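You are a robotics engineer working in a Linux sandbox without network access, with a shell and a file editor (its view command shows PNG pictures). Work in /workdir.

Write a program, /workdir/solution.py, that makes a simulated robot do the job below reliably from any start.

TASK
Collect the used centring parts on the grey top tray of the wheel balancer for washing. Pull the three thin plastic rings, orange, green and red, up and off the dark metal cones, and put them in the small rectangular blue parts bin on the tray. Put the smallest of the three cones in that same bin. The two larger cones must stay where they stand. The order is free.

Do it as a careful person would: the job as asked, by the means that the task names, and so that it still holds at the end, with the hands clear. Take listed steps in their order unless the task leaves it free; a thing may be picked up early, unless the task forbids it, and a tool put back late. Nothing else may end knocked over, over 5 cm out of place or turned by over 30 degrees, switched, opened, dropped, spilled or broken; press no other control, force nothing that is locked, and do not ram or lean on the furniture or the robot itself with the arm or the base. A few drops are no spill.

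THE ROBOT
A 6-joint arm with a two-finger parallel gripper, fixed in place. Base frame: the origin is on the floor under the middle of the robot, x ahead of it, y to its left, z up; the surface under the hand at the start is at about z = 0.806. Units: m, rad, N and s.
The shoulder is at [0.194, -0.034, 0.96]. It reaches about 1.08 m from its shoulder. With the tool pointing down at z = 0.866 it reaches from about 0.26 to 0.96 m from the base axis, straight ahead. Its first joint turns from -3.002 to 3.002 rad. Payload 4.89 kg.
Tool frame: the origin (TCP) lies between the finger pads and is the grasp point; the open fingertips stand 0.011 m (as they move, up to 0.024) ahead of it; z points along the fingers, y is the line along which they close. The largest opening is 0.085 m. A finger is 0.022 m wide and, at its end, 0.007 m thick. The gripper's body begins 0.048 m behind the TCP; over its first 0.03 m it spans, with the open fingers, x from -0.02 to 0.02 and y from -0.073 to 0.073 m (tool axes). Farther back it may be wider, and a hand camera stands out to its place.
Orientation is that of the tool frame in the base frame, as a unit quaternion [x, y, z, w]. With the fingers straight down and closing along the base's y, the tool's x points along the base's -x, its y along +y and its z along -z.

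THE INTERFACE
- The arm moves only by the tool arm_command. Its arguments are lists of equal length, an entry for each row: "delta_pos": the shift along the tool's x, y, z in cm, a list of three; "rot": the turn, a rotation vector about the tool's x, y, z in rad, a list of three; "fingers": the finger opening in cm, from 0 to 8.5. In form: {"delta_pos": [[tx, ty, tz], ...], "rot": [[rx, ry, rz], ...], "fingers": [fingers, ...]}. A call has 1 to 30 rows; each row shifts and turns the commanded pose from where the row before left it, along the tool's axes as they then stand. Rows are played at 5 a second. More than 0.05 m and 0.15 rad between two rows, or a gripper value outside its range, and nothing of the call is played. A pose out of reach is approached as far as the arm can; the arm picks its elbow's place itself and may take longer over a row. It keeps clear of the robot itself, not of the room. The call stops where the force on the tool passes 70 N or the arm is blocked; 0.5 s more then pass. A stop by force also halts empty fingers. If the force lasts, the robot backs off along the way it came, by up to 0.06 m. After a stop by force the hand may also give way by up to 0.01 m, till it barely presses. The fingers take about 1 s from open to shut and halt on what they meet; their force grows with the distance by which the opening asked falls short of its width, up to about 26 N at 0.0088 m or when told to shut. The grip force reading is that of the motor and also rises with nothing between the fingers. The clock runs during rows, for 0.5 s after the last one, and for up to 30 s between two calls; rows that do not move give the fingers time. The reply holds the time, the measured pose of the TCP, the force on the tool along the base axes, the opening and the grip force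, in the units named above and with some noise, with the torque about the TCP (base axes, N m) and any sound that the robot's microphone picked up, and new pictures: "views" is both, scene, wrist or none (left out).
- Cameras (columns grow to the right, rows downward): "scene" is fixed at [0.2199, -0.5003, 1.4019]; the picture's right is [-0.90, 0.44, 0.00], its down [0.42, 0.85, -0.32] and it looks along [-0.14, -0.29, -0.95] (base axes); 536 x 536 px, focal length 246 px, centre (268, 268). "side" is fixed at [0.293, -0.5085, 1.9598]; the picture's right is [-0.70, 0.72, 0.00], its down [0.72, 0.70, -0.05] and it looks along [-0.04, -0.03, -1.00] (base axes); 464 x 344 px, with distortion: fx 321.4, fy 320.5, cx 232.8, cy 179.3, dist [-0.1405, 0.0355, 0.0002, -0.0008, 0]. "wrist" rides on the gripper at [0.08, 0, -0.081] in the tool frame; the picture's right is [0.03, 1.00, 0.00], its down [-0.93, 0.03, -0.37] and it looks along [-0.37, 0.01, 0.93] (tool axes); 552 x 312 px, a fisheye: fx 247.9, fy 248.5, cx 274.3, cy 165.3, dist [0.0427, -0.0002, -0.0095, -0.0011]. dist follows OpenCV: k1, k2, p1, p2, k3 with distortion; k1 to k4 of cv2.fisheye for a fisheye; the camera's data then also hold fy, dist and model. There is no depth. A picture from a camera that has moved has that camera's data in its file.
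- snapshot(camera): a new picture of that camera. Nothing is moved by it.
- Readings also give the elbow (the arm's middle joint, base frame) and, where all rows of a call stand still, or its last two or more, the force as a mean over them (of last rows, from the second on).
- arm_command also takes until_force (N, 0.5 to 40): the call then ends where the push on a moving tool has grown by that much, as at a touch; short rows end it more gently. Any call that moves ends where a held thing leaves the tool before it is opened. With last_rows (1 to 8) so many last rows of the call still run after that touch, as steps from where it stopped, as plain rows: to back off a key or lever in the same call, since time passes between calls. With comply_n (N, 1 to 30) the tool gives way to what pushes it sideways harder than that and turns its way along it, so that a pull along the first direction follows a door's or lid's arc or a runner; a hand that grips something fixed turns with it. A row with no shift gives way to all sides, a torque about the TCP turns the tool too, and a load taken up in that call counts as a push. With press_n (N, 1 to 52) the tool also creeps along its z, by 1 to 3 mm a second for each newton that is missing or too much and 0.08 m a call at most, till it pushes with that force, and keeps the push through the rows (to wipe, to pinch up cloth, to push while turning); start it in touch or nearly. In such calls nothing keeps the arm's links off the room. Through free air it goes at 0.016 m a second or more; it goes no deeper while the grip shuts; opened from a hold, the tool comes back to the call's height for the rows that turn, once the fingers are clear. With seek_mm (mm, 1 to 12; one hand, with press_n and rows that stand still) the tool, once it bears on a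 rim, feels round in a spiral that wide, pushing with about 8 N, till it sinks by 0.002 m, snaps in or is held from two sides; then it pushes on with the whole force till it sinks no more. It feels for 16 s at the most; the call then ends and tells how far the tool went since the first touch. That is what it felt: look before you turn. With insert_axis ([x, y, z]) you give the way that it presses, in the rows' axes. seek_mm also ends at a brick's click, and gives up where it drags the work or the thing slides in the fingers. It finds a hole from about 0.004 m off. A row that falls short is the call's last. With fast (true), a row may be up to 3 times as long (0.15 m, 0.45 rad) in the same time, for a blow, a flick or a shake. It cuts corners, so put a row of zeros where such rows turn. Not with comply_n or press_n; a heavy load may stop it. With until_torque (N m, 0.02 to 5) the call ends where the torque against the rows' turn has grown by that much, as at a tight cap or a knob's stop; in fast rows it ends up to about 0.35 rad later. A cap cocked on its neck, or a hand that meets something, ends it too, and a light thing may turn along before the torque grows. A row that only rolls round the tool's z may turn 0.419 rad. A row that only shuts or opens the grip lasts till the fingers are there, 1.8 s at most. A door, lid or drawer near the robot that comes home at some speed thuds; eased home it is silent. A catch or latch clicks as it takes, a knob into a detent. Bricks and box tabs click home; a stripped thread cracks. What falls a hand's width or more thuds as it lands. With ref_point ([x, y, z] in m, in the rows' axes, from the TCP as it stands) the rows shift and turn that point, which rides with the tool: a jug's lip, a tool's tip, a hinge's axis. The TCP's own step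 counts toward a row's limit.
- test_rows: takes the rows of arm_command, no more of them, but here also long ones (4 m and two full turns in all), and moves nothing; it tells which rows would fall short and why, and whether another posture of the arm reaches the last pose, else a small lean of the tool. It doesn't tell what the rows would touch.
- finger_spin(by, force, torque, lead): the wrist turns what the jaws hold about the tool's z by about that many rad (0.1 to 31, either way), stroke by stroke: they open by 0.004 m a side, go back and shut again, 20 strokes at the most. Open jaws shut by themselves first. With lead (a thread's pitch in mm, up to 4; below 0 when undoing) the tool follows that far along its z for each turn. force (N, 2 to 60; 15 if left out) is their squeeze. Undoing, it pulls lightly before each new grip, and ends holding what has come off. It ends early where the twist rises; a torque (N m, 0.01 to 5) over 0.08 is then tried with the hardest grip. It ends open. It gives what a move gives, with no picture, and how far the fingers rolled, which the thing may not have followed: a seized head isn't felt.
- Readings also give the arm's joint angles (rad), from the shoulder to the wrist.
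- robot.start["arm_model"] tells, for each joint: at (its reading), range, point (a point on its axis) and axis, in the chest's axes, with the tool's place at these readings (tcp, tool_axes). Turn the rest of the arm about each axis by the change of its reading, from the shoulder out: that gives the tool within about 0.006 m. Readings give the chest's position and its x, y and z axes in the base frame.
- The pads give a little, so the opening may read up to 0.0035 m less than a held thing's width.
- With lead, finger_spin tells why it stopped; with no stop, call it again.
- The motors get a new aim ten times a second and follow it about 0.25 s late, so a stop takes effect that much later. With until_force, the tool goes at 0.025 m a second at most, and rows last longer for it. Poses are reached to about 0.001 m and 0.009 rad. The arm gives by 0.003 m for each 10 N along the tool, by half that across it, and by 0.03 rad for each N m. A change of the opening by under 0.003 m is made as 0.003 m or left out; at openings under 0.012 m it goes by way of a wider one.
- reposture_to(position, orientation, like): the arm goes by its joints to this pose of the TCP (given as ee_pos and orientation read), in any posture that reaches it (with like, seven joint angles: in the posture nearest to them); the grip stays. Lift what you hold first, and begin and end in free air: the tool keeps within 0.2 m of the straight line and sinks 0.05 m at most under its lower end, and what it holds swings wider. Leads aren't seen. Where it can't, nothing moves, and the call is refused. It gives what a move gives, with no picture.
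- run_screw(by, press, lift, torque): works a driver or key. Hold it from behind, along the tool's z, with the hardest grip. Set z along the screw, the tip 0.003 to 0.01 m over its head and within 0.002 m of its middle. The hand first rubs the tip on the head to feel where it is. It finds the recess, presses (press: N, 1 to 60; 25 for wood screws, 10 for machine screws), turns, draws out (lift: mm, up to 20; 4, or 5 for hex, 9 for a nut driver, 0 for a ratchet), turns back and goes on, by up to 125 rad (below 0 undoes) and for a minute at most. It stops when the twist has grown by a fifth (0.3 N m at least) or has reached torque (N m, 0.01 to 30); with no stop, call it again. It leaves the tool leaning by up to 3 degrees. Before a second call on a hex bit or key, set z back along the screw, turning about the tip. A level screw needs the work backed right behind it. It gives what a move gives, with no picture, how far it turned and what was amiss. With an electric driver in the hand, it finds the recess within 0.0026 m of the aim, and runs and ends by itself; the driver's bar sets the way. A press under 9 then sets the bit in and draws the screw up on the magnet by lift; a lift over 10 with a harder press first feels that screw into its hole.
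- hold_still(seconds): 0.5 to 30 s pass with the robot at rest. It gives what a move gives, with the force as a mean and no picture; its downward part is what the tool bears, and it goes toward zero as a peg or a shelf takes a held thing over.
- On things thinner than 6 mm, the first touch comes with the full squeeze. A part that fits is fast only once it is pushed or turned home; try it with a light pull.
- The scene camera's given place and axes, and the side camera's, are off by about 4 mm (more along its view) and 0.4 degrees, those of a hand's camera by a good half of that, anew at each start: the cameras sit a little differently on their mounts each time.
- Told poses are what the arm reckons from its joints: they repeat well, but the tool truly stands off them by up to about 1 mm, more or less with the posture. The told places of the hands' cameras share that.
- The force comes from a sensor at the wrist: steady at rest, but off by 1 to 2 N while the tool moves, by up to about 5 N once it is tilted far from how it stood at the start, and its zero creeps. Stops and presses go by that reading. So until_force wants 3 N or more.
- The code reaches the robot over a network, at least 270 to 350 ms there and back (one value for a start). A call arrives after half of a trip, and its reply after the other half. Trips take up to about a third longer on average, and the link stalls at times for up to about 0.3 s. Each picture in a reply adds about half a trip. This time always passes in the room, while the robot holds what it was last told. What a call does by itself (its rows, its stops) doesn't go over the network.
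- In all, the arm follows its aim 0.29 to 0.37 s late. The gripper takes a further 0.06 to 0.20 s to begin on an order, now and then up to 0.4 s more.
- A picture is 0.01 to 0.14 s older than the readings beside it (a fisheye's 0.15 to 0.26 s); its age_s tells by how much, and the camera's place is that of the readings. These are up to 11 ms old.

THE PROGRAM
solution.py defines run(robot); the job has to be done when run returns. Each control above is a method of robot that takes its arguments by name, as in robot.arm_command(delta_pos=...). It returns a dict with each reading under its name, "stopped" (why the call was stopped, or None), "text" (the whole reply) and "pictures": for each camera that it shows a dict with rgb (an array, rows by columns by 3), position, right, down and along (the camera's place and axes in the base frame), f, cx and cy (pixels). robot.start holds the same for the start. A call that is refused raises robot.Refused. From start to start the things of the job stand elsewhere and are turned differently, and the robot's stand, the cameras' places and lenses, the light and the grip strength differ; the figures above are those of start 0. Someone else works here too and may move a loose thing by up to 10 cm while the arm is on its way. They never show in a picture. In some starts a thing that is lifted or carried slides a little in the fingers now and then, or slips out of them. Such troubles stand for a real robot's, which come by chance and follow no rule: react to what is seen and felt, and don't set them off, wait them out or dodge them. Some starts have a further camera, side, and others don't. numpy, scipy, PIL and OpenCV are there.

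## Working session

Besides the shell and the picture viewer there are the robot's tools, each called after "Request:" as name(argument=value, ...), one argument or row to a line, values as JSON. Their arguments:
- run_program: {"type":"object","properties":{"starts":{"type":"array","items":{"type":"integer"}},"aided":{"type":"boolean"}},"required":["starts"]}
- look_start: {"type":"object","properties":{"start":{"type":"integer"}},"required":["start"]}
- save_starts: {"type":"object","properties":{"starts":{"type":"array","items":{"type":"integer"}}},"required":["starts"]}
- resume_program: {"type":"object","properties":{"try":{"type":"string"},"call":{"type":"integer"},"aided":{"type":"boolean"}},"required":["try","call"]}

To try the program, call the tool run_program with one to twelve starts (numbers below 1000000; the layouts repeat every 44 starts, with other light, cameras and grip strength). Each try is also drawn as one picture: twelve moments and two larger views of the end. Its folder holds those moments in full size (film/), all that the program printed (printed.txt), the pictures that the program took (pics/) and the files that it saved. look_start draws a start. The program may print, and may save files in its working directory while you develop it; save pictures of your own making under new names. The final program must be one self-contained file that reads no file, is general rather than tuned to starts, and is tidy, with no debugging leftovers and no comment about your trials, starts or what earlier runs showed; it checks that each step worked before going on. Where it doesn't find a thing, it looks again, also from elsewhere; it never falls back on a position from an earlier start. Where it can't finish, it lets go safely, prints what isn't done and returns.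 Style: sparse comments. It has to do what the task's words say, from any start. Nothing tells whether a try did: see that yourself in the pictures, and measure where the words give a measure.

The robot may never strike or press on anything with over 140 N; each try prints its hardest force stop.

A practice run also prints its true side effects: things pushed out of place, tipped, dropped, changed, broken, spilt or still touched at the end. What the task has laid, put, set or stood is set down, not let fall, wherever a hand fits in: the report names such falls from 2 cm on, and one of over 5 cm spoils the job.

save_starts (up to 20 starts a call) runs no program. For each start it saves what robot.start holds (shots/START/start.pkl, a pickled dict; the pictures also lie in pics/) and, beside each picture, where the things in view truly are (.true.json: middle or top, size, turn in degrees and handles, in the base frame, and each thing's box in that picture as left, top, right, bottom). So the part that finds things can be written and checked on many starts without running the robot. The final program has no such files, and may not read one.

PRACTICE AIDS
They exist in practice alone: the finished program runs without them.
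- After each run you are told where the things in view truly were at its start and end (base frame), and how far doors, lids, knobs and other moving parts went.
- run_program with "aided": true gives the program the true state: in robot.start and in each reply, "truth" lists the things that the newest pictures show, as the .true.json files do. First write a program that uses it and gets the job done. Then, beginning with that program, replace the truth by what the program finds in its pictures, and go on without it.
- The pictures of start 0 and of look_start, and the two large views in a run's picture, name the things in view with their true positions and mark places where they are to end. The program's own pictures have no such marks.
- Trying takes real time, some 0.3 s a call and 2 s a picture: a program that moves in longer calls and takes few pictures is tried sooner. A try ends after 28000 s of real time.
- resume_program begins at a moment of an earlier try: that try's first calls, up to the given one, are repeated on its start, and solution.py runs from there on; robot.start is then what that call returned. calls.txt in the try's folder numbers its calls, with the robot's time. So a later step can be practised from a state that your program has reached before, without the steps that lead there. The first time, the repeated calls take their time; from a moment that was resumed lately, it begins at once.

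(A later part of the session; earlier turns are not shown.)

Request:
run_program(
  starts=[1034,1035,1036,1037,1038,1039,1040,1041,1042,1043,1044],
)

```text
start 1034: the program ran to its end; ended at 245 s after 74 calls; force stops 0; side effects: none; picture: runs/044_start1034/film.png
truly, at the start (base frame, m): hub ring middle [0.449, -0.444, 0.83], turned 99.0 degrees; blue weight bin top [0.351, -0.901, 0.806], turned 4.0 degrees; hub ring middle [0.718, -0.6, 0.849], turned -42.0 degrees; hub ring middle [0.249, -0.7, 0.849], turned -71.0 degrees; blue weight bin middle [0.351, -0.901, 0.837], turned 4.0 degrees; eighty millimetre centring cone middle [0.254, -0.704, 0.824], turned -161.0 degrees; one hundred millimetre centring cone middle [0.443, -0.401, 0.824], turned 27.0 degrees; one hundred twenty millimetre centring cone middle [0.727, -0.596, 0.824], turned -116.0 degrees; wide wheel balancer distance arm middle [0.087, -0.355, 0.805], slid to -0.0 (shut 0.0, open 0.18)
truly, at the end (base frame, m): blue weight bin top [0.353, -0.897, 0.806], turned 4.0 degrees; hub ring middle [0.345, -0.869, 0.819], turned 101.0 degrees; hub ring middle [0.34, -0.937, 0.81], turned 101.0 degrees; blue weight bin middle [0.353, -0.897, 0.837], turned 4.0 degrees; eighty millimetre centring cone middle [0.355, -0.867, 0.845], turned -119.0 degrees; one hundred millimetre centring cone middle [0.443, -0.401, 0.824], turned 27.0 degrees; one hundred twenty millimetre centring cone middle [0.727, -0.596, 0.824], turned -116.0 degrees; wide wheel balancer clamp switch middle [0.507, -1.024, 0.863], turned to -0.0 degrees (shut 0.0, open 90.0); wide wheel balancer stop button middle [0.637, -1.015, 0.883], slid to -0.0 (shut 0.0, open 0.004); wide wheel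 balancer shaft middle [-0.02, -0.731, 0.703], turned to -0.0 degrees (shut 0.0, open 360.0)
truly, parts that move: wide wheel balancer distance arm slides from 0 (shut) to 180 (open) mm: -0 at the start, -0 to -0 on the way, -0 at the end; wide wheel balancer shaft turns from 0 (shut) to 360 (open) degrees: -0 at the start, -0 to -0 on the way, -0 at the end; wide wheel balancer clamp switch turns from 0 (shut) to 90 (open) degrees: -0 at the start, -0 to -0 on the way, -0 at the end; wide wheel balancer stop button slides from 0 (shut) to 4 (open) mm: -0 at the start, -0 to -0 on the way, -0 at the end; wide wheel balancer start button slides from 0 (shut) to 4 (open) mm: -0 at the start, -0 to -0 on the way, -0 at the end
The three rings and the small cone are in the bin.

start 1035: the program ran to its end; ended at 258 s after 82 calls; force stops 0; side effects: none; picture: runs/044_start1035/film.png
truly, at the start (base frame, m): hub ring middle [0.398, -0.765, 0.807], turned -135.0 degrees; blue weight bin top [0.158, -0.754, 0.805], turned -77.0 degrees; hub ring middle [0.647, -0.396, 0.85], turned 22.0 degrees; hub ring middle [0.204, -0.545, 0.807], turned -66.0 degrees; blue weight bin middle [0.158, -0.754, 0.838], turned -77.0 degrees; eighty millimetre centring cone middle [0.222, -0.628, 0.824], turned 40.0 degrees; one hundred millimetre centring cone middle [0.359, -0.679, 0.824], turned 106.0 degrees; one hundred twenty millimetre centring cone middle [0.652, -0.393, 0.824], turned -51.0 degrees; wide wheel balancer distance arm middle [0.058, -0.312, 0.805], slid to -0.0 (shut 0.0, open 0.18)
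truly, at the end (base frame, m): hub ring middle [0.194, -0.754, 0.81], turned 28.0 degrees; blue weight bin top [0.158, -0.754, 0.805], turned -77.0 degrees; hub ring middle [0.178, -0.746, 0.82], turned 112.0 degrees; hub ring middle [0.112, -0.751, 0.81], turned -167.0 degrees; blue weight bin middle [0.158, -0.754, 0.838], turned -77.0 degrees; eighty millimetre centring cone middle [0.18, -0.751, 0.846], turned -111.0 degrees; one hundred millimetre centring cone middle [0.359, -0.679, 0.824], turned 106.0 degrees; one hundred twenty millimetre centring cone middle [0.652, -0.393, 0.824], turned -51.0 degrees; wide wheel balancer stop button middle [0.487, -1.056, 0.882], slid to -0.0 (shut 0.0, open 0.004); wide wheel balancer start button middle [0.557, -1.06, 0.882], slid to -0.0 (shut 0.0, open 0.004); wide wheel balancer clamp switch middle [0.358, -1.043, 0.862], turned to -0.0 degrees (shut 0.0, open 90.0)
truly, parts that move: wide wheel balancer distance arm slides from 0 (shut) to 180 (open) mm: -0 at the start, -0 to -0 on the way, -0 at the end; wide wheel balancer shaft turns from 0 (shut) to 360 (open) degrees: -0 at the start, -0 to -0 on the way, -0 at the end; wide wheel balancer clamp switch turns from 0 (shut) to 90 (open) degrees: -0 at the start, -0 to -0 on the way, -0 at the end; wide wheel balancer stop button slides from 0 (shut) to 4 (open) mm: -0 at the start, -0 to -0 on the way, -0 at the end; wide wheel balancer start button slides from 0 (shut) to 4 (open) mm: -0 at the start, -0 to -0 on the way, -0 at the end
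The three rings and the small cone are in the bin.

start 1036: the program ran to its end; ended at 316 s after 97 calls; force stops 0; side effects: none; picture: runs/044_start1036/film.png
truly, at the start (base frame, m): hub ring middle [0.415, -0.378, 0.831], turned 48.0 degrees; blue weight bin top [0.112, -0.864, 0.805], turned -22.0 degrees; hub ring middle [0.619, -0.388, 0.834], turned 18.0 degrees; hub ring middle [0.171, -0.583, 0.828], turned 170.0 degrees; blue weight bin middle [0.112, -0.864, 0.837], turned -22.0 degrees; eighty millimetre centring cone middle [0.121, -0.524, 0.823], turned -177.0 degrees; one hundred millimetre centring cone middle [0.387, -0.349, 0.823], turned -18.0 degrees; one hundred twenty millimetre centring cone middle [0.66, -0.374, 0.823], turned -109.0 degrees; wide wheel balancer distance arm middle [0.021, -0.327, 0.804], slid to -0.0 (shut 0.0, open 0.18)
truly, at the end (base frame, m): hub ring middle [0.123, -0.838, 0.809], turned -170.0 degrees; blue weight bin top [0.11, -0.869, 0.805], turned -22.0 degrees; hub ring middle [0.111, -0.85, 0.816], turned -165.0 degrees; hub ring middle [0.082, -0.901, 0.81], turned 55.0 degrees; blue weight bin middle [0.11, -0.869, 0.837], turned -22.0 degrees; eighty millimetre centring cone middle [0.112, -0.852, 0.843], turned -108.0 degrees; one hundred millimetre centring cone middle [0.387, -0.348, 0.823], turned -18.0 degrees; one hundred twenty millimetre centring cone middle [0.66, -0.374, 0.823], turned -109.0 degrees; wide wheel balancer clamp switch middle [0.323, -1.057, 0.862], turned to -0.0 degrees (shut 0.0, open 90.0); wide wheel balancer shaft middle [-0.148, -0.68, 0.702], turned to -0.0 degrees (shut 0.0, open 360.0); wide wheel balancer stop button middle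 [0.453, -1.07, 0.882], slid to -0.0 (shut 0.0, open 0.004)
truly, parts that move: wide wheel balancer distance arm slides from 0 (shut) to 180 (open) mm: -0 at the start, -0 to -0 on the way, -0 at the end; wide wheel balancer shaft turns from 0 (shut) to 360 (open) degrees: -0 at the start, -0 to -0 on the way, -0 at the end; wide wheel balancer clamp switch turns from 0 (shut) to 90 (open) degrees: -0 at the start, -0 to -0 on the way, -0 at the end; wide wheel balancer stop button slides from 0 (shut) to 4 (open) mm: -0 at the start, -0 to -0 on the way, -0 at the end; wide wheel balancer start button slides from 0 (shut) to 4 (open) mm: -0 at the start, -0 to -0 on the way, -0 at the end
The three rings and the small cone are in the bin.

start 1037: the program ran to its end; ended at 265 s after 81 calls; force stops 0; side effects: none; picture: runs/044_start1037/film.png
truly, at the start (base frame, m): hub ring middle [0.465, 0.515, 0.842], turned 65.0 degrees; blue weight bin top [0.768, 0.293, 0.815], turned 167.0 degrees; hub ring middle [0.456, 0.728, 0.84], turned -45.0 degrees; hub ring middle [0.555, 0.309, 0.817], turned 139.0 degrees; blue weight bin middle [0.768, 0.293, 0.848], turned 167.0 degrees; eighty millimetre centring cone middle [0.518, 0.226, 0.833], turned 103.0 degrees; one hundred millimetre centring cone middle [0.428, 0.526, 0.833], turned -10.0 degrees; one hundred twenty millimetre centring cone middle [0.472, 0.773, 0.833], turned -155.0 degrees; wide wheel balancer distance arm middle [0.356, 0.146, 0.814], slid to -0.0 (shut 0.0, open 0.18)
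truly, at the end (base frame, m): hub ring middle [0.754, 0.259, 0.819], turned -46.0 degrees; hub ring middle [0.793, 0.324, 0.819], turned -82.0 degrees; blue weight bin middle [0.768, 0.291, 0.848], turned 167.0 degrees; eighty millimetre centring cone middle [0.771, 0.278, 0.854], turned 93.0 degrees; one hundred millimetre centring cone middle [0.428, 0.526, 0.833], turned -10.0 degrees; one hundred twenty millimetre centring cone middle [0.472, 0.773, 0.833], turned -155.0 degrees; wide wheel balancer clamp switch middle [1.069, 0.485, 0.872], turned to -0.0 degrees (shut 0.0, open 90.0); wide wheel balancer stop button middle [1.075, 0.615, 0.892], slid to -0.0 (shut 0.0, open 0.004); wide wheel balancer start button middle [1.075, 0.685, 0.892], slid to -0.0 (shut 0.0, open 0.004)
truly, parts that move: wide wheel balancer distance arm slides from 0 (shut) to 180 (open) mm: -0 at the start, -0 to -0 on the way, -0 at the end; wide wheel balancer clamp switch turns from 0 (shut) to 90 (open) degrees: -0 at the start, -0 to -0 on the way, -0 at the end; wide wheel balancer stop button slides from 0 (shut) to 4 (open) mm: -0 at the start, -0 to -0 on the way, -0 at the end; wide wheel balancer start button slides from 0 (shut) to 4 (open) mm: -0 at the start, -0 to -0 on the way, -0 at the end; wide wheel balancer shaft turns from 0 (shut) to 360 (open) degrees: -0 at the start, -0 to -0 on the way, -0 at the end
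The three rings and the small cone are in the bin.

start 1038: the program ran to its end; ended at 270 s after 84 calls; force stops 0; side effects: none; picture: runs/044_start1038/film.png
truly, at the start (base frame, m): hub ring middle [0.48, -0.416, 0.831], turned 91.0 degrees; blue weight bin top [0.238, -0.605, 0.808], turned -8.0 degrees; hub ring middle [0.798, -0.418, 0.854], turned 145.0 degrees; hub ring middle [0.255, -0.438, 0.81], turned -4.0 degrees; blue weight bin middle [0.238, -0.605, 0.841], turned -8.0 degrees; eighty millimetre centring cone middle [0.325, -0.41, 0.827], turned 145.0 degrees; one hundred millimetre centring cone middle [0.447, -0.443, 0.827], turned -26.0 degrees; one hundred twenty millimetre centring cone middle [0.805, -0.434, 0.827], turned 76.0 degrees
truly, at the end (base frame, m): hub ring middle [0.254, -0.57, 0.813], turned 26.0 degrees; blue weight bin top [0.238, -0.605, 0.808], turned -8.0 degrees; hub ring middle [0.247, -0.579, 0.823], turned 26.0 degrees; hub ring middle [0.218, -0.643, 0.813], turned 119.0 degrees; blue weight bin middle [0.238, -0.605, 0.841], turned -8.0 degrees; eighty millimetre centring cone middle [0.244, -0.581, 0.85], turned -14.0 degrees; one hundred millimetre centring cone middle [0.447, -0.443, 0.827], turned -26.0 degrees; one hundred twenty millimetre centring cone middle [0.805, -0.434, 0.827], turned 76.0 degrees; wide wheel balancer distance arm middle [0.099, -0.307, 0.808], slid to -0.0 (shut 0.0, open 0.18); wide wheel balancer shaft middle [-0.014, -0.681, 0.705], turned to -0.0 degrees (shut 0.0, open 360.0)
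truly, parts that move: wide wheel balancer distance arm slides from 0 (shut) to 180 (open) mm: -0 at the start, -0 to -0 on the way, -0 at the end; wide wheel balancer shaft turns from 0 (shut) to 360 (open) degrees: -0 at the start, -0 to -0 on the way, -0 at the end; wide wheel balancer clamp switch turns from 0 (shut) to 90 (open) degrees: -0 at the start, -0 to -0 on the way, -0 at the end; wide wheel balancer stop button slides from 0 (shut) to 4 (open) mm: -0 at the start, -0 to -0 on the way, -0 at the end; wide wheel balancer start button slides from 0 (shut) to 4 (open) mm: -0 at the start, -0 to -0 on the way, -0 at the end
The three rings and the small cone are in the bin.

start 1039: the program ran to its end; ended at 243 s after 75 calls; force stops 0; side effects: none; picture: runs/044_start1039/film.png
truly, at the start (base frame, m): hub ring middle [0.482, -0.61, 0.835], turned 43.0 degrees; blue weight bin top [0.185, -0.966, 0.81], turned -91.0 degrees; hub ring middle [0.572, -0.481, 0.812], turned -126.0 degrees; hub ring middle [0.248, -0.831, 0.812], turned 47.0 degrees; blue weight bin middle [0.185, -0.966, 0.841], turned -91.0 degrees; eighty millimetre centring cone middle [0.17, -0.839, 0.828], turned -15.0 degrees; one hundred millimetre centring cone middle [0.456, -0.577, 0.828], turned -65.0 degrees; one hundred twenty millimetre centring cone middle [0.664, -0.489, 0.828], turned -155.0 degrees; wide wheel balancer distance arm middle [0.015, -0.33, 0.809], slid to -0.0 (shut 0.0, open 0.18)
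truly, at the end (base frame, m): hub ring middle [0.153, -0.97, 0.826], turned -10.0 degrees; blue weight bin top [0.187, -0.963, 0.81], turned -92.0 degrees; hub ring middle [0.154, -0.967, 0.832], turned -155.0 degrees; hub ring middle [0.15, -0.972, 0.815], turned 102.0 degrees; blue weight bin middle [0.187, -0.963, 0.841], turned -92.0 degrees; eighty millimetre centring cone middle [0.225, -0.954, 0.836], turned -125.0 degrees; one hundred millimetre centring cone middle [0.456, -0.577, 0.828], turned -65.0 degrees; one hundred twenty millimetre centring cone middle [0.664, -0.489, 0.828], turned -155.0 degrees
truly, parts that move: wide wheel balancer distance arm slides from 0 (shut) to 180 (open) mm: -0 at the start, -0 to -0 on the way, -0 at the end; wide wheel balancer shaft turns from 0 (shut) to 360 (open) degrees: -0 at the start, -0 to -0 on the way, -0 at the end; wide wheel balancer clamp switch turns from 0 (shut) to 90 (open) degrees: -0 at the start, -0 to -0 on the way, -0 at the end; wide wheel balancer stop button slides from 0 (shut) to 4 (open) mm: -0 at the start, -0 to -0 on the way, -0 at the end; wide wheel balancer start button slides from 0 (shut) to 4 (open) mm: -0 at the start, -0 to -0 on the way, -0 at the end
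The three rings and the small cone are in the bin.

start 1040: the program ran to its end; ended at 286 s after 92 calls; force stops 0; side effects: none; picture: runs/044_start1040/film.png
truly, at the start (base frame, m): hub ring middle [0.534, -0.743, 0.86], turned 110.0 degrees; blue weight bin top [0.111, -0.827, 0.816], turned 137.0 degrees; hub ring middle [0.689, -0.527, 0.86], turned 110.0 degrees; hub ring middle [0.051, -0.537, 0.818], turned -47.0 degrees; blue weight bin middle [0.111, -0.827, 0.848], turned 137.0 degrees; eighty millimetre centring cone middle [0.062, -0.611, 0.834], turned -50.0 degrees; one hundred millimetre centring cone middle [0.534, -0.738, 0.834], turned 37.0 degrees; one hundred twenty millimetre centring cone middle [0.688, -0.527, 0.834], turned 39.0 degrees; wide wheel balancer shaft middle [-0.191, -0.695, 0.713], turned to -0.0 degrees (shut 0.0, open 360.0)
truly, at the end (base frame, m): blue weight bin top [0.114, -0.823, 0.816], turned 137.0 degrees; hub ring middle [0.101, -0.841, 0.83], turned -21.0 degrees; hub ring middle [0.143, -0.803, 0.82], turned 68.0 degrees; blue weight bin middle [0.114, -0.823, 0.848], turned 137.0 degrees; eighty millimetre centring cone middle [0.096, -0.84, 0.856], turned -168.0 degrees; one hundred millimetre centring cone middle [0.534, -0.738, 0.834], turned 37.0 degrees; one hundred twenty millimetre centring cone middle [0.688, -0.527, 0.834], turned 39.0 degrees; wide wheel balancer clamp switch middle [0.278, -1.074, 0.873], turned to -0.0 degrees (shut 0.0, open 90.0); wide wheel balancer stop button middle [0.408, -1.088, 0.893], slid to -0.0 (shut 0.0, open 0.004); wide wheel balancer start button middle [0.478, -1.091, 0.893], slid to -0.0 (shut 0.0, open 0.004)
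truly, parts that move: wide wheel balancer shaft turns from 0 (shut) to 360 (open) degrees: -0 at the start, -0 to -0 on the way, -0 at the end; wide wheel balancer distance arm slides from 0 (shut) to 180 (open) mm: -0 at the start, -0 to -0 on the way, -0 at the end; wide wheel balancer clamp switch turns from 0 (shut) to 90 (open) degrees: -0 at the start, -0 to -0 on the way, -0 at the end; wide wheel balancer stop button slides from 0 (shut) to 4 (open) mm: -0 at the start, -0 to -0 on the way, -0 at the end; wide wheel balancer start button slides from 0 (shut) to 4 (open) mm: -0 at the start, -0 to -0 on the way, -0 at the end
The three rings and the small cone are in the bin.

start 1041: the program ran to its end; ended at 230 s after 72 calls; force stops 0; side effects: none; picture: runs/044_start1041/film.png
truly, at the start (base frame, m): hub ring middle [0.416, -0.649, 0.807], turned -2.0 degrees; blue weight bin top [0.192, -0.79, 0.805], turned 129.0 degrees; hub ring middle [0.685, -0.425, 0.851], turned -151.0 degrees; hub ring middle [0.224, -0.636, 0.807], turned -179.0 degrees; blue weight bin middle [0.192, -0.79, 0.839], turned 129.0 degrees; eighty millimetre centring cone middle [0.156, -0.591, 0.824], turned -157.0 degrees; one hundred millimetre centring cone middle [0.502, -0.608, 0.824], turned 113.0 degrees; one hundred twenty millimetre centring cone middle [0.696, -0.43, 0.824], turned 136.0 degrees; wide wheel balancer shaft middle [-0.089, -0.749, 0.702], turned to -0.0 degrees (shut 0.0, open 360.0)
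truly, at the end (base frame, m): hub ring middle [0.157, -0.807, 0.81], turned -142.0 degrees; blue weight bin top [0.193, -0.79, 0.805], turned 129.0 degrees; hub ring middle [0.177, -0.801, 0.82], turned 147.0 degrees; hub ring middle [0.24, -0.771, 0.81], turned 64.0 degrees; blue weight bin middle [0.193, -0.79, 0.839], turned 129.0 degrees; eighty millimetre centring cone middle [0.198, -0.803, 0.844], turned -177.0 degrees; one hundred millimetre centring cone middle [0.502, -0.608, 0.824], turned 113.0 degrees; one hundred twenty millimetre centring cone middle [0.696, -0.43, 0.824], turned 136.0 degrees; wide wheel balancer shaft middle [-0.089, -0.749, 0.702], turned to -0.0 degrees (shut 0.0, open 360.0); wide wheel balancer distance arm middle [0.054, -0.385, 0.805], slid to -0.0 (shut 0.0, open 0.18); wide wheel balancer clamp switch middle [0.409, -1.09, 0.862], turned to -0.0 degrees (shut 0.0, open 90.0)
truly, parts that move: wide wheel balancer shaft turns from 0 (shut) to 360 (open) degrees: -0 at the start, -0 to -0 on the way, -0 at the end; wide wheel balancer distance arm slides from 0 (shut) to 180 (open) mm: -0 at the start, -0 to -0 on the way, -0 at the end; wide wheel balancer clamp switch turns from 0 (shut) to 90 (open) degrees: -0 at the start, -0 to -0 on the way, -0 at the end; wide wheel balancer stop button slides from 0 (shut) to 4 (open) mm: -0 at the start, -0 to -0 on the way, -0 at the end
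The three rings and the small cone are in the bin.

start 1042: the program ran to its end; ended at 226 s after 74 calls; force stops 0; side effects: none; picture: runs/044_start1042/film.png
truly, at the start (base frame, m): hub ring middle [0.392, -0.544, 0.844], turned 173.0 degrees; blue weight bin top [0.078, -0.903, 0.819], turned 5.0 degrees; hub ring middle [0.6, -0.701, 0.862], turned -23.0 degrees; hub ring middle [0.121, -0.607, 0.862], turned 58.0 degrees; blue weight bin middle [0.078, -0.903, 0.851], turned 5.0 degrees; eighty millimetre centring cone middle [0.114, -0.61, 0.837], turned -17.0 degrees; one hundred millimetre centring cone middle [0.402, -0.582, 0.837], turned 93.0 degrees; one hundred twenty millimetre centring cone middle [0.608, -0.703, 0.837], turned -105.0 degrees; wide wheel balancer distance arm middle [-0.03, -0.398, 0.819], slid to -0.0 (shut 0.0, open 0.18)
truly, at the end (base frame, m): hub ring middle [0.077, -0.858, 0.823], turned 154.0 degrees; blue weight bin top [0.078, -0.899, 0.819], turned 5.0 degrees; hub ring middle [0.07, -0.942, 0.823], turned 36.0 degrees; blue weight bin middle [0.078, -0.899, 0.851], turned 5.0 degrees; eighty millimetre centring cone middle [0.075, -0.877, 0.855], turned -42.0 degrees; one hundred millimetre centring cone middle [0.402, -0.584, 0.837], turned 93.0 degrees; one hundred twenty millimetre centring cone middle [0.608, -0.703, 0.837], turned -105.0 degrees; wide wheel balancer clamp switch middle [0.249, -1.137, 0.876], turned to -0.0 degrees (shut 0.0, open 90.0); wide wheel balancer stop button middle [0.378, -1.154, 0.896], slid to -0.0 (shut 0.0, open 0.004); wide wheel balancer start button middle [0.448, -1.159, 0.896], slid to -0.0 (shut 0.0, open 0.004)
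truly, parts that move: wide wheel balancer distance arm slides from 0 (shut) to 180 (open) mm: -0 at the start, -0 to -0 on the way, -0 at the end; wide wheel balancer shaft turns from 0 (shut) to 360 (open) degrees: -0 at the start, -0 to -0 on the way, -0 at the end; wide wheel balancer clamp switch turns from 0 (shut) to 90 (open) degrees: -0 at the start, -0 to -0 on the way, -0 at the end; wide wheel balancer stop button slides from 0 (shut) to 4 (open) mm: -0 at the start, -0 to -0 on the way, -0 at the end; wide wheel balancer start button slides from 0 (shut) to 4 (open) mm: -0 at the start, -0 to -0 on the way, -0 at the end
The three rings and the small cone are in the bin.

start 1043: the program ran to its end; ended at 233 s after 74 calls; force stops 0; side effects: none; picture: runs/044_start1043/film.png
truly, at the start (base frame, m): hub ring middle [0.366, -0.335, 0.829], turned 36.0 degrees; blue weight bin top [0.229, -0.649, 0.806], turned 171.0 degrees; hub ring middle [0.662, -0.449, 0.85], turned 155.0 degrees; hub ring middle [0.097, -0.327, 0.826], turned 23.0 degrees; blue weight bin middle [0.229, -0.649, 0.838], turned 171.0 degrees; eighty millimetre centring cone middle [0.143, -0.383, 0.824], turned -8.0 degrees; one hundred millimetre centring cone middle [0.39, -0.378, 0.824], turned -123.0 degrees; one hundred twenty millimetre centring cone middle [0.666, -0.459, 0.824], turned 84.0 degrees
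truly, at the end (base frame, m): hub ring middle [0.221, -0.685, 0.81], turned -128.0 degrees; blue weight bin top [0.229, -0.649, 0.806], turned 171.0 degrees; hub ring middle [0.225, -0.675, 0.82], turned -98.0 degrees; hub ring middle [0.245, -0.611, 0.81], turned -107.0 degrees; blue weight bin middle [0.229, -0.649, 0.838], turned 171.0 degrees; eighty millimetre centring cone middle [0.226, -0.672, 0.846], turned 0.0 degrees; one hundred millimetre centring cone middle [0.39, -0.378, 0.824], turned -123.0 degrees; one hundred twenty millimetre centring cone middle [0.666, -0.459, 0.824], turned 84.0 degrees; wide wheel balancer distance arm middle [0.031, -0.375, 0.805], slid to -0.0 (shut 0.0, open 0.18)
truly, parts that move: wide wheel balancer distance arm slides from 0 (shut) to 180 (open) mm: -0 at the start, -0 to -0 on the way, -0 at the end; wide wheel balancer shaft turns from 0 (shut) to 360 (open) degrees: -0 at the start, -0 to -0 on the way, -0 at the end; wide wheel balancer clamp switch turns from 0 (shut) to 90 (open) degrees: -0 at the start, -0 to -0 on the way, -0 at the end
The three rings and the small cone are in the bin.

start 1044: the program ran to its end; ended at 232 s after 74 calls; force stops 0; side effects: none; picture: runs/044_start1044/film.png
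truly, at the start (base frame, m): hub ring middle [0.509, -0.63, 0.864], turned 130.0 degrees; blue weight bin top [0.23, -0.773, 0.82], turned -92.0 degrees; hub ring middle [0.66, -0.415, 0.864], turned 149.0 degrees; hub ring middle [0.106, -0.339, 0.822], turned -9.0 degrees; blue weight bin middle [0.23, -0.773, 0.852], turned -92.0 degrees; eighty millimetre centring cone middle [0.166, -0.329, 0.838], turned 99.0 degrees; one hundred millimetre centring cone middle [0.507, -0.628, 0.838], turned 26.0 degrees; one hundred twenty millimetre centring cone middle [0.664, -0.426, 0.838], turned 52.0 degrees; wide wheel balancer distance arm middle [0.046, -0.316, 0.82], slid to -0.0 (shut 0.0, open 0.18)
truly, at the end (base frame, m): hub ring middle [0.263, -0.782, 0.825], turned 141.0 degrees; blue weight bin top [0.231, -0.773, 0.82], turned -92.0 degrees; hub ring middle [0.193, -0.757, 0.825], turned 20.0 degrees; blue weight bin middle [0.231, -0.773, 0.852], turned -92.0 degrees; eighty millimetre centring cone middle [0.245, -0.77, 0.858], turned 158.0 degrees; one hundred millimetre centring cone middle [0.507, -0.628, 0.838], turned 26.0 degrees; one hundred twenty millimetre centring cone middle [0.664, -0.426, 0.838], turned 52.0 degrees; wide wheel balancer stop button middle [0.539, -1.019, 0.897], slid to -0.0 (shut 0.0, open 0.004); wide wheel balancer start button middle [0.609, -1.017, 0.897], slid to -0.0 (shut 0.0, open 0.004); wide wheel balancer clamp switch middle [0.409, -1.017, 0.877], turned to -0.0 degrees (shut 0.0, open 90.0)
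truly, parts that move: wide wheel balancer distance arm slides from 0 (shut) to 180 (open) mm: -0 at the start, -0 to -0 on the way, -0 at the end; wide wheel balancer shaft turns from 0 (shut) to 360 (open) degrees: -0 at the start, -0 to -0 on the way, -0 at the end; wide wheel balancer clamp switch turns from 0 (shut) to 90 (open) degrees: -0 at the start, -0 to -0 on the way, -0 at the end; wide wheel balancer stop button slides from 0 (shut) to 4 (open) mm: -0 at the start, -0 to -0 on the way, -0 at the end; wide wheel balancer start button slides from 0 (shut) to 4 (open) mm: -0 at the start, -0 to -0 on the way, -0 at the end
The three rings and the small cone are in the bin.
```

Request:
run_program(
  starts=[1045,1046,1047,1048,1049,1050,1051,1052,1053,1054,1055],
)

```text
start 1045: the program ran to its end; ended at 268 s after 83 calls; force stops 0; side effects: none; picture: runs/045_start1045/film.png
truly, at the start (base frame, m): hub ring middle [0.388, -0.573, 0.863], turned -45.0 degrees; blue weight bin top [0.084, -0.673, 0.819], turned 33.0 degrees; hub ring middle [0.67, -0.436, 0.863], turned -97.0 degrees; hub ring middle [0.173, -0.383, 0.863], turned 35.0 degrees; blue weight bin middle [0.084, -0.673, 0.851], turned 33.0 degrees; eighty millimetre centring cone middle [0.167, -0.388, 0.837], turned -67.0 degrees; one hundred millimetre centring cone middle [0.383, -0.578, 0.837], turned -142.0 degrees; one hundred twenty millimetre centring cone middle [0.676, -0.429, 0.837], turned 166.0 degrees; wide wheel balancer shaft middle [-0.188, -0.665, 0.716], turned to -0.0 degrees (shut 0.0, open 360.0)
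truly, at the end (base frame, m): hub ring middle [0.08, -0.634, 0.824], turned -75.0 degrees; blue weight bin top [0.085, -0.674, 0.819], turned 33.0 degrees; hub ring middle [0.081, -0.658, 0.831], turned -164.0 degrees; hub ring middle [0.1, -0.719, 0.824], turned -57.0 degrees; blue weight bin middle [0.085, -0.674, 0.851], turned 33.0 degrees; eighty millimetre centring cone middle [0.09, -0.698, 0.852], turned -82.0 degrees; one hundred millimetre centring cone middle [0.383, -0.578, 0.837], turned -142.0 degrees; one hundred twenty millimetre centring cone middle [0.676, -0.429, 0.837], turned 166.0 degrees; wide wheel balancer clamp switch middle [0.276, -1.05, 0.876], turned to -0.0 degrees (shut 0.0, open 90.0); wide wheel balancer stop button middle [0.406, -1.065, 0.896], slid to -0.0 (shut 0.0, open 0.004); wide wheel balancer start button middle [0.475, -1.07, 0.896], slid to -0.0 (shut 0.0, open 0.004)
truly, parts that move: wide wheel balancer shaft turns from 0 (shut) to 360 (open) degrees: -0 at the start, -0 to -0 on the way, -0 at the end; wide wheel balancer distance arm slides from 0 (shut) to 180 (open) mm: -0 at the start, -0 to -0 on the way, -0 at the end; wide wheel balancer clamp switch turns from 0 (shut) to 90 (open) degrees: -0 at the start, -0 to -0 on the way, -0 at the end; wide wheel balancer stop button slides from 0 (shut) to 4 (open) mm: -0 at the start, -0 to -0 on the way, -0 at the end; wide wheel balancer start button slides from 0 (shut) to 4 (open) mm: -0 at the start, -0 to -0 on the way, -0 at the end
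The three rings and the small cone are in the bin.

start 1046: the program ran to its end; ended at 342 s after 101 calls; force stops 0; side effects: none; picture: runs/045_start1046/film.png
truly, at the start (base frame, m): hub ring middle [0.312, -0.628, 0.852], turned 23.0 degrees; blue weight bin top [0.078, -0.934, 0.806], turned 176.0 degrees; hub ring middle [0.533, -0.572, 0.85], turned -109.0 degrees; hub ring middle [0.111, -0.415, 0.826], turned 103.0 degrees; blue weight bin middle [0.078, -0.934, 0.839], turned 176.0 degrees; eighty millimetre centring cone middle [0.148, -0.418, 0.825], turned 53.0 degrees; one hundred millimetre centring cone middle [0.305, -0.634, 0.825], turned -57.0 degrees; one hundred twenty millimetre centring cone middle [0.538, -0.552, 0.825], turned 165.0 degrees
truly, at the end (base frame, m): hub ring middle [0.072, -0.966, 0.811], turned -12.0 degrees; blue weight bin top [0.078, -0.933, 0.806], turned 176.0 degrees; hub ring middle [0.077, -0.952, 0.821], turned -123.0 degrees; hub ring middle [0.093, -0.888, 0.811], turned 86.0 degrees; blue weight bin middle [0.078, -0.933, 0.839], turned 176.0 degrees; eighty millimetre centring cone middle [0.078, -0.956, 0.849], turned 50.0 degrees; one hundred millimetre centring cone middle [0.305, -0.634, 0.825], turned -57.0 degrees; one hundred twenty millimetre centring cone middle [0.538, -0.552, 0.825], turned 165.0 degrees; wide wheel balancer clamp switch middle [0.239, -1.065, 0.863], turned to -0.0 degrees (shut 0.0, open 90.0); wide wheel balancer shaft middle [-0.207, -0.658, 0.703], turned to -0.0 degrees (shut 0.0, open 360.0); wide wheel balancer stop button middle [0.367, -1.086, 0.883], slid to -0.0 (shut 0.0, open 0.004)
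truly, parts that move: wide wheel balancer distance arm slides from 0 (shut) to 180 (open) mm: -0 at the start, -0 to -0 on the way, -0 at the end; wide wheel balancer clamp switch turns from 0 (shut) to 90 (open) degrees: -0 at the start, -0 to -0 on the way, -0 at the end; wide wheel balancer stop button slides from 0 (shut) to 4 (open) mm: -0 at the start, -0 to -0 on the way, -0 at the end; wide wheel balancer start button slides from 0 (shut) to 4 (open) mm: -0 at the start, -0 to -0 on the way, -0 at the end; wide wheel balancer shaft turns from 0 (shut) to 360 (open) degrees: -0 at the start, -0 to -0 on the way, -0 at the end
The three rings and the small cone are in the bin.

start 1047: the program ran to its end; ended at 238 s after 75 calls; force stops 0; side effects: none; picture: runs/045_start1047/film.png
truly, at the start (base frame, m): hub ring middle [0.35, -0.835, 0.859], turned 132.0 degrees; blue weight bin top [0.083, -0.852, 0.813], turned -5.0 degrees; hub ring middle [0.583, -0.73, 0.859], turned 140.0 degrees; hub ring middle [0.155, -0.585, 0.859], turned 123.0 degrees; blue weight bin middle [0.083, -0.852, 0.846], turned -5.0 degrees; eighty millimetre centring cone middle [0.151, -0.582, 0.832], turned 36.0 degrees; one hundred millimetre centring cone middle [0.357, -0.832, 0.832], turned 62.0 degrees; one hundred twenty millimetre centring cone middle [0.599, -0.737, 0.832], turned 57.0 degrees; wide wheel balancer distance arm middle [0.005, -0.365, 0.813], slid to -0.0 (shut 0.0, open 0.18)
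truly, at the end (base frame, m): hub ring middle [0.095, -0.819, 0.818], turned -1.0 degrees; hub ring middle [0.084, -0.833, 0.828], turned -116.0 degrees; hub ring middle [0.068, -0.896, 0.818], turned -49.0 degrees; blue weight bin middle [0.084, -0.852, 0.846], turned -5.0 degrees; eighty millimetre centring cone middle [0.084, -0.83, 0.855], turned -179.0 degrees; one hundred millimetre centring cone middle [0.357, -0.832, 0.832], turned 62.0 degrees; one hundred twenty millimetre centring cone middle [0.599, -0.737, 0.832], turned 57.0 degrees; wide wheel balancer distance arm middle [0.005, -0.365, 0.813], slid to -0.0 (shut 0.0, open 0.18)
truly, parts that move: wide wheel balancer distance arm slides from 0 (shut) to 180 (open) mm: -0 at the start, -0 to -0 on the way, -0 at the end; wide wheel balancer shaft turns from 0 (shut) to 360 (open) degrees: -0 at the start, -0 to -0 on the way, -0 at the end; wide wheel balancer clamp switch turns from 0 (shut) to 90 (open) degrees: -0 at the start, -0 to -0 on the way, -0 at the end; wide wheel balancer stop button slides from 0 (shut) to 4 (open) mm: -0 at the start, -0 to -0 on the way, -0 at the end; wide wheel balancer start button slides from 0 (shut) to 4 (open) mm: -0 at the start, -0 to -0 on the way, -0 at the end
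The three rings and the small cone are in the bin.

start 1048: the program ran to its end; ended at 230 s after 72 calls; force stops 0; side effects: none; picture: runs/045_start1048/film.png
truly, at the start (base frame, m): hub ring middle [0.546, -0.776, 0.862], turned -42.0 degrees; blue weight bin top [0.253, -0.821, 0.814], turned 112.0 degrees; hub ring middle [0.712, -0.373, 0.861], turned -12.0 degrees; hub ring middle [0.279, -0.595, 0.861], turned -116.0 degrees; blue weight bin middle [0.253, -0.821, 0.848], turned 112.0 degrees; eighty millimetre centring cone middle [0.287, -0.597, 0.833], turned 162.0 degrees; one hundred millimetre centring cone middle [0.548, -0.786, 0.833], turned -123.0 degrees; one hundred twenty millimetre centring cone middle [0.716, -0.372, 0.833], turned -117.0 degrees; wide wheel balancer distance arm middle [0.079, -0.347, 0.814], slid to -0.0 (shut 0.0, open 0.18)
truly, at the end (base frame, m): hub ring middle [0.219, -0.822, 0.819], turned 44.0 degrees; blue weight bin top [0.255, -0.822, 0.814], turned 112.0 degrees; hub ring middle [0.245, -0.836, 0.826], turned -28.0 degrees; hub ring middle [0.304, -0.819, 0.819], turned -1.0 degrees; blue weight bin middle [0.255, -0.822, 0.848], turned 112.0 degrees; eighty millimetre centring cone middle [0.248, -0.839, 0.854], turned 50.0 degrees; one hundred millimetre centring cone middle [0.548, -0.786, 0.833], turned -123.0 degrees; one hundred twenty millimetre centring cone middle [0.716, -0.372, 0.833], turned -117.0 degrees; wide wheel balancer clamp switch middle [0.482, -1.027, 0.871], turned to -0.0 degrees (shut 0.0, open 90.0); wide wheel balancer shaft middle [-0.038, -0.72, 0.711], turned to -0.0 degrees (shut 0.0, open 360.0); wide wheel balancer stop button middle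 [0.612, -1.021, 0.891], slid to -0.0 (shut 0.0, open 0.004)
truly, parts that move: wide wheel balancer distance arm slides from 0 (shut) to 180 (open) mm: -0 at the start, -0 to -0 on the way, -0 at the end; wide wheel balancer shaft turns from 0 (shut) to 360 (open) degrees: -0 at the start, -0 to -0 on the way, -0 at the end; wide wheel balancer clamp switch turns from 0 (shut) to 90 (open) degrees: -0 at the start, -0 to -0 on the way, -0 at the end; wide wheel balancer stop button slides from 0 (shut) to 4 (open) mm: -0 at the start, -0 to -0 on the way, -0 at the end; wide wheel balancer start button slides from 0 (shut) to 4 (open) mm: -0 at the start, -0 to -0 on the way, -0 at the end
The three rings and the small cone are in the bin.

start 1049: the program ran to its end; ended at 281 s after 88 calls; force stops 0; side effects: none; picture: runs/045_start1049/film.png
truly, at the start (base frame, m): hub ring middle [0.249, -0.676, 0.826], turned 81.0 degrees; blue weight bin top [0.103, -0.947, 0.803], turned 57.0 degrees; hub ring middle [0.659, -0.555, 0.85], turned -173.0 degrees; hub ring middle [0.054, -0.686, 0.805], turned -137.0 degrees; blue weight bin middle [0.103, -0.947, 0.837], turned 57.0 degrees; eighty millimetre centring cone middle [0.171, -0.712, 0.822], turned 157.0 degrees; one hundred millimetre centring cone middle [0.304, -0.655, 0.822], turned 16.0 degrees; one hundred twenty millimetre centring cone middle [0.65, -0.552, 0.822], turned 96.0 degrees
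truly, at the end (base frame, m): hub ring middle [0.089, -0.938, 0.824], turned 68.0 degrees; hub ring middle [0.135, -0.987, 0.808], turned -20.0 degrees; blue weight bin middle [0.103, -0.948, 0.837], turned 57.0 degrees; eighty millimetre centring cone middle [0.089, -0.934, 0.851], turned 149.0 degrees; one hundred millimetre centring cone middle [0.304, -0.655, 0.822], turned 16.0 degrees; one hundred twenty millimetre centring cone middle [0.65, -0.552, 0.822], turned 96.0 degrees; wide wheel balancer clamp switch middle [0.27, -1.115, 0.86], turned to -0.0 degrees (shut 0.0, open 90.0); wide wheel balancer shaft middle [-0.2, -0.736, 0.7], turned to -0.0 degrees (shut 0.0, open 360.0); wide wheel balancer stop button middle [0.399, -1.128, 0.88], slid to -0.0 (shut 0.0, open 0.004)
truly, parts that move: wide wheel balancer distance arm slides from 0 (shut) to 180 (open) mm: -0 at the start, -0 to -0 on the way, -0 at the end; wide wheel balancer clamp switch turns from 0 (shut) to 90 (open) degrees: -0 at the start, -0 to -0 on the way, -0 at the end; wide wheel balancer stop button slides from 0 (shut) to 4 (open) mm: -0 at the start, -0 to -0 on the way, -0 at the end; wide wheel balancer start button slides from 0 (shut) to 4 (open) mm: -0 at the start, -0 to -0 on the way, -0 at the end; wide wheel balancer shaft turns from 0 (shut) to 360 (open) degrees: -0 at the start, -0 to -0 on the way, -0 at the end
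The three rings and the small cone are in the bin.

start 1050: the program ran to its end; ended at 283 s after 86 calls; force stops 0; side effects: none; picture: runs/045_start1050/film.png
truly, at the start (base frame, m): hub ring middle [0.396, -0.527, 0.811], turned -112.0 degrees; blue weight bin top [0.265, -0.877, 0.809], turned -17.0 degrees; hub ring middle [0.837, -0.692, 0.833], turned 96.0 degrees; hub ring middle [0.273, -0.773, 0.811], turned -148.0 degrees; blue weight bin middle [0.265, -0.877, 0.84], turned -17.0 degrees; eighty millimetre centring cone middle [0.27, -0.708, 0.826], turned 85.0 degrees; one hundred millimetre centring cone middle [0.485, -0.501, 0.826], turned 105.0 degrees; one hundred twenty millimetre centring cone middle [0.782, -0.689, 0.826], turned 23.0 degrees
truly, at the end (base frame, m): blue weight bin top [0.264, -0.877, 0.809], turned -17.0 degrees; hub ring middle [0.275, -0.858, 0.824], turned 1.0 degrees; hub ring middle [0.241, -0.918, 0.814], turned -74.0 degrees; blue weight bin middle [0.264, -0.877, 0.84], turned -17.0 degrees; eighty millimetre centring cone middle [0.267, -0.854, 0.851], turned 82.0 degrees; one hundred millimetre centring cone middle [0.485, -0.501, 0.826], turned 105.0 degrees; one hundred twenty millimetre centring cone middle [0.782, -0.689, 0.826], turned 23.0 degrees; wide wheel balancer clamp switch middle [0.439, -1.024, 0.866], turned to -0.0 degrees (shut 0.0, open 90.0); wide wheel balancer stop button middle [0.57, -1.026, 0.886], slid to -0.0 (shut 0.0, open 0.004); wide wheel balancer shaft middle [-0.063, -0.69, 0.706], turned to -0.0 degrees (shut 0.0, open 360.0)
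truly, parts that move: wide wheel balancer distance arm slides from 0 (shut) to 180 (open) mm: -0 at the start, -0 to -0 on the way, -0 at the end; wide wheel balancer shaft turns from 0 (shut) to 360 (open) degrees: -0 at the start, -0 to -0 on the way, -0 at the end; wide wheel balancer clamp switch turns from 0 (shut) to 90 (open) degrees: -0 at the start, -0 to -0 on the way, -0 at the end; wide wheel balancer stop button slides from 0 (shut) to 4 (open) mm: -0 at the start, -0 to -0 on the way, -0 at the end; wide wheel balancer start button slides from 0 (shut) to 4 (open) mm: -0 at the start, -0 to -0 on the way, -0 at the end
The three rings and the small cone are in the bin.

start 1051: the program ran to its end; ended at 233 s after 73 calls; force stops 0; side effects: none; picture: runs/045_start1051/film.png
truly, at the start (base frame, m): hub ring middle [0.353, -0.519, 0.81], turned 122.0 degrees; blue weight bin top [0.147, -0.778, 0.808], turned -150.0 degrees; hub ring middle [0.661, -0.447, 0.854], turned 41.0 degrees; hub ring middle [0.211, -0.534, 0.81], turned 137.0 degrees; blue weight bin middle [0.147, -0.778, 0.841], turned -150.0 degrees; eighty millimetre centring cone middle [0.118, -0.554, 0.827], turned -139.0 degrees; one hundred millimetre centring cone middle [0.458, -0.525, 0.827], turned 64.0 degrees; one hundred twenty millimetre centring cone middle [0.646, -0.445, 0.827], turned -35.0 degrees; wide wheel balancer distance arm middle [0.029, -0.338, 0.808], slid to -0.0 (shut 0.0, open 0.18)
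truly, at the end (base frame, m): hub ring middle [0.148, -0.821, 0.813], turned 175.0 degrees; blue weight bin top [0.147, -0.779, 0.808], turned -150.0 degrees; hub ring middle [0.153, -0.802, 0.822], turned -154.0 degrees; hub ring middle [0.134, -0.733, 0.813], turned 156.0 degrees; blue weight bin middle [0.147, -0.779, 0.841], turned -150.0 degrees; eighty millimetre centring cone middle [0.154, -0.792, 0.847], turned 169.0 degrees; one hundred millimetre centring cone middle [0.458, -0.525, 0.827], turned 64.0 degrees; one hundred twenty millimetre centring cone middle [0.646, -0.445, 0.827], turned -35.0 degrees; wide wheel balancer shaft middle [-0.147, -0.687, 0.705], turned to -0.0 degrees (shut 0.0, open 360.0); wide wheel balancer clamp switch middle [0.318, -1.072, 0.865], turned to -0.0 degrees (shut 0.0, open 90.0); wide wheel balancer distance arm middle [0.029, -0.338, 0.808], slid to -0.0 (shut 0.0, open 0.18)
truly, parts that move: wide wheel balancer distance arm slides from 0 (shut) to 180 (open) mm: -0 at the start, -0 to -0 on the way, -0 at the end; wide wheel balancer shaft turns from 0 (shut) to 360 (open) degrees: -0 at the start, -0 to -0 on the way, -0 at the end; wide wheel balancer clamp switch turns from 0 (shut) to 90 (open) degrees: -0 at the start, -0 to -0 on the way, -0 at the end; wide wheel balancer stop button slides from 0 (shut) to 4 (open) mm: -0 at the start, -0 to -0 on the way, -0 at the end
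The three rings and the small cone are in the bin.

start 1052: the program ran to its end; ended at 233 s after 73 calls; force stops 0; side effects: none; picture: runs/045_start1052/film.png
truly, at the start (base frame, m): hub ring middle [0.488, -0.695, 0.843], turned -104.0 degrees; blue weight bin top [0.236, -0.924, 0.821], turned 139.0 degrees; hub ring middle [0.719, -0.596, 0.865], turned -92.0 degrees; hub ring middle [0.291, -0.628, 0.823], turned 98.0 degrees; blue weight bin middle [0.236, -0.924, 0.853], turned 139.0 degrees; eighty millimetre centring cone middle [0.282, -0.562, 0.839], turned 127.0 degrees; one hundred millimetre centring cone middle [0.465, -0.662, 0.839], turned 172.0 degrees; one hundred twenty millimetre centring cone middle [0.708, -0.595, 0.839], turned -165.0 degrees; wide wheel balancer distance arm middle [0.08, -0.396, 0.821], slid to -0.0 (shut 0.0, open 0.18)
truly, at the end (base frame, m): hub ring middle [0.23, -0.951, 0.826], turned -114.0 degrees; blue weight bin top [0.237, -0.925, 0.821], turned 140.0 degrees; hub ring middle [0.229, -0.93, 0.836], turned 150.0 degrees; hub ring middle [0.273, -0.902, 0.826], turned 76.0 degrees; blue weight bin middle [0.237, -0.925, 0.853], turned 140.0 degrees; eighty millimetre centring cone middle [0.234, -0.927, 0.862], turned 118.0 degrees; one hundred millimetre centring cone middle [0.465, -0.662, 0.839], turned 172.0 degrees; one hundred twenty millimetre centring cone middle [0.708, -0.595, 0.839], turned -165.0 degrees; wide wheel balancer clamp switch middle [0.441, -1.098, 0.878], turned to -0.0 degrees (shut 0.0, open 90.0); wide wheel balancer shaft middle [-0.06, -0.761, 0.718], turned to -0.0 degrees (shut 0.0, open 360.0)
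truly, parts that move: wide wheel balancer distance arm slides from 0 (shut) to 180 (open) mm: -0 at the start, -0 to -0 on the way, -0 at the end; wide wheel balancer shaft turns from 0 (shut) to 360 (open) degrees: -0 at the start, -0 to -0 on the way, -0 at the end; wide wheel balancer clamp switch turns from 0 (shut) to 90 (open) degrees: -0 at the start, -0 to -0 on the way, -0 at the end; wide wheel balancer stop button slides from 0 (shut) to 4 (open) mm: -0 at the start, -0 to -0 on the way, -0 at the end
The three rings and the small cone are in the bin.

start 1053: the program ran to its end; ended at 327 s after 98 calls; force stops 0; side effects: none; picture: runs/045_start1053/film.png
truly, at the start (base frame, m): hub ring middle [0.446, -0.55, 0.821], turned 68.0 degrees; blue weight bin top [0.262, -0.912, 0.819], turned 76.0 degrees; hub ring middle [0.749, -0.566, 0.865], turned 54.0 degrees; hub ring middle [0.133, -0.616, 0.842], turned -95.0 degrees; blue weight bin middle [0.262, -0.912, 0.852], turned 76.0 degrees; eighty millimetre centring cone middle [0.173, -0.572, 0.837], turned -125.0 degrees; one hundred millimetre centring cone middle [0.524, -0.601, 0.837], turned 19.0 degrees; one hundred twenty millimetre centring cone middle [0.733, -0.574, 0.837], turned -39.0 degrees
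truly, at the end (base frame, m): hub ring middle [0.233, -0.899, 0.823], turned -65.0 degrees; hub ring middle [0.242, -0.909, 0.834], turned -49.0 degrees; hub ring middle [0.3, -0.937, 0.823], turned -48.0 degrees; blue weight bin middle [0.262, -0.912, 0.852], turned 76.0 degrees; eighty millimetre centring cone middle [0.245, -0.907, 0.861], turned -108.0 degrees; one hundred millimetre centring cone middle [0.524, -0.601, 0.837], turned 19.0 degrees; one hundred twenty millimetre centring cone middle [0.733, -0.574, 0.837], turned -39.0 degrees; wide wheel balancer clamp switch middle [0.463, -0.996, 0.875], turned to -0.0 degrees (shut 0.0, open 90.0); wide wheel balancer shaft middle [-0.063, -0.701, 0.715], turned to -0.0 degrees (shut 0.0, open 360.0)
truly, parts that move: wide wheel balancer distance arm slides from 0 (shut) to 180 (open) mm: -0 at the start, -0 to -0 on the way, -0 at the end; wide wheel balancer shaft turns from 0 (shut) to 360 (open) degrees: -0 at the start, -0 to -0 on the way, -0 at the end; wide wheel balancer clamp switch turns from 0 (shut) to 90 (open) degrees: -0 at the start, -0 to -0 on the way, -0 at the end; wide wheel balancer stop button slides from 0 (shut) to 4 (open) mm: -0 at the start, -0 to -0 on the way, -0 at the end; wide wheel balancer start button slides from 0 (shut) to 4 (open) mm: -0 at the start, -0 to -0 on the way, -0 at the end
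The three rings and the small cone are in the bin.

start 1054: the program ran to its end; ended at 252 s after 77 calls; force stops 0; side effects: none; picture: runs/045_start1054/film.png
truly, at the start (base frame, m): hub ring middle [0.286, -0.668, 0.85], turned 155.0 degrees; blue weight bin top [0.049, -1.028, 0.805], turned -138.0 degrees; hub ring middle [0.602, -0.607, 0.85], turned -92.0 degrees; hub ring middle [0.06, -0.848, 0.85], turned -101.0 degrees; blue weight bin middle [0.049, -1.028, 0.838], turned -138.0 degrees; eighty millimetre centring cone middle [0.066, -0.846, 0.824], turned 178.0 degrees; one hundred millimetre centring cone middle [0.291, -0.684, 0.824], turned 76.0 degrees; one hundred twenty millimetre centring cone middle [0.593, -0.602, 0.824], turned -175.0 degrees
truly, at the end (base frame, m): hub ring middle [0.06, -1.075, 0.809], turned -43.0 degrees; blue weight bin top [0.044, -1.031, 0.805], turned -139.0 degrees; hub ring middle [0.054, -1.058, 0.819], turned 136.0 degrees; hub ring middle [0.01, -0.996, 0.809], turned 144.0 degrees; blue weight bin middle [0.044, -1.031, 0.838], turned -139.0 degrees; eighty millimetre centring cone middle [0.06, -1.034, 0.838], turned -95.0 degrees; one hundred millimetre centring cone middle [0.291, -0.684, 0.824], turned 76.0 degrees; one hundred twenty millimetre centring cone middle [0.593, -0.602, 0.824], turned -175.0 degrees; wide wheel balancer clamp switch middle [0.242, -1.128, 0.862], turned to -0.0 degrees (shut 0.0, open 90.0); wide wheel balancer stop button middle [0.371, -1.146, 0.882], slid to -0.0 (shut 0.0, open 0.004)
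truly, parts that move: wide wheel balancer distance arm slides from 0 (shut) to 180 (open) mm: -0 at the start, -0 to -0 on the way, -0 at the end; wide wheel balancer clamp switch turns from 0 (shut) to 90 (open) degrees: -0 at the start, -0 to -0 on the way, -0 at the end; wide wheel balancer stop button slides from 0 (shut) to 4 (open) mm: -0 at the start, -0 to -0 on the way, -0 at the end; wide wheel balancer shaft turns from 0 (shut) to 360 (open) degrees: -0 at the start, -0 to -0 on the way, -0 at the end; wide wheel balancer start button slides from 0 (shut) to 4 (open) mm: -0 at the start, -0 to -0 on the way, -0 at the end
The three rings and the small cone are in the bin.

start 1055: the program ran to its end; ended at 258 s after 81 calls; force stops 0; side effects: none; picture: runs/045_start1055/film.png
truly, at the start (base frame, m): hub ring middle [0.364, -0.737, 0.854], turned -84.0 degrees; blue weight bin top [0.138, -0.907, 0.809], turned 142.0 degrees; hub ring middle [0.648, -0.601, 0.854], turned 35.0 degrees; hub ring middle [0.122, -0.574, 0.854], turned 152.0 degrees; blue weight bin middle [0.138, -0.907, 0.842], turned 142.0 degrees; eighty millimetre centring cone middle [0.131, -0.569, 0.828], turned 74.0 degrees; one hundred millimetre centring cone middle [0.371, -0.738, 0.828], turned -170.0 degrees; one hundred twenty millimetre centring cone middle [0.653, -0.608, 0.828], turned -63.0 degrees; wide wheel balancer distance arm middle [0.037, -0.396, 0.809], slid to -0.0 (shut 0.0, open 0.18)
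truly, at the end (base frame, m): hub ring middle [0.107, -0.93, 0.813], turned -91.0 degrees; blue weight bin top [0.141, -0.904, 0.809], turned 142.0 degrees; hub ring middle [0.185, -0.879, 0.813], turned -45.0 degrees; blue weight bin middle [0.141, -0.904, 0.842], turned 142.0 degrees; eighty millimetre centring cone middle [0.135, -0.912, 0.845], turned -115.0 degrees; one hundred millimetre centring cone middle [0.371, -0.738, 0.828], turned -170.0 degrees; one hundred twenty millimetre centring cone middle [0.653, -0.608, 0.828], turned -63.0 degrees; wide wheel balancer shaft middle [-0.128, -0.75, 0.706], turned to -0.0 degrees (shut 0.0, open 360.0); wide wheel balancer clamp switch middle [0.347, -1.122, 0.866], turned to -0.0 degrees (shut 0.0, open 90.0); wide wheel balancer distance arm middle [0.037, -0.396, 0.809], slid to -0.0 (shut 0.0, open 0.18)
truly, parts that move: wide wheel balancer distance arm slides from 0 (shut) to 180 (open) mm: -0 at the start, -0 to -0 on the way, -0 at the end; wide wheel balancer shaft turns from 0 (shut) to 360 (open) degrees: -0 at the start, -0 to -0 on the way, -0 at the end; wide wheel balancer clamp switch turns from 0 (shut) to 90 (open) degrees: -0 at the start, -0 to -0 on the way, -0 at the end; wide wheel balancer stop button slides from 0 (shut) to 4 (open) mm: -0 at the start, -0 to -0 on the way, -0 at the end; wide wheel balancer start button slides from 0 (shut) to 4 (open) mm: -0 at the start, -0 to -0 on the way, -0 at the end
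The three rings and the small cone are in the bin.
```

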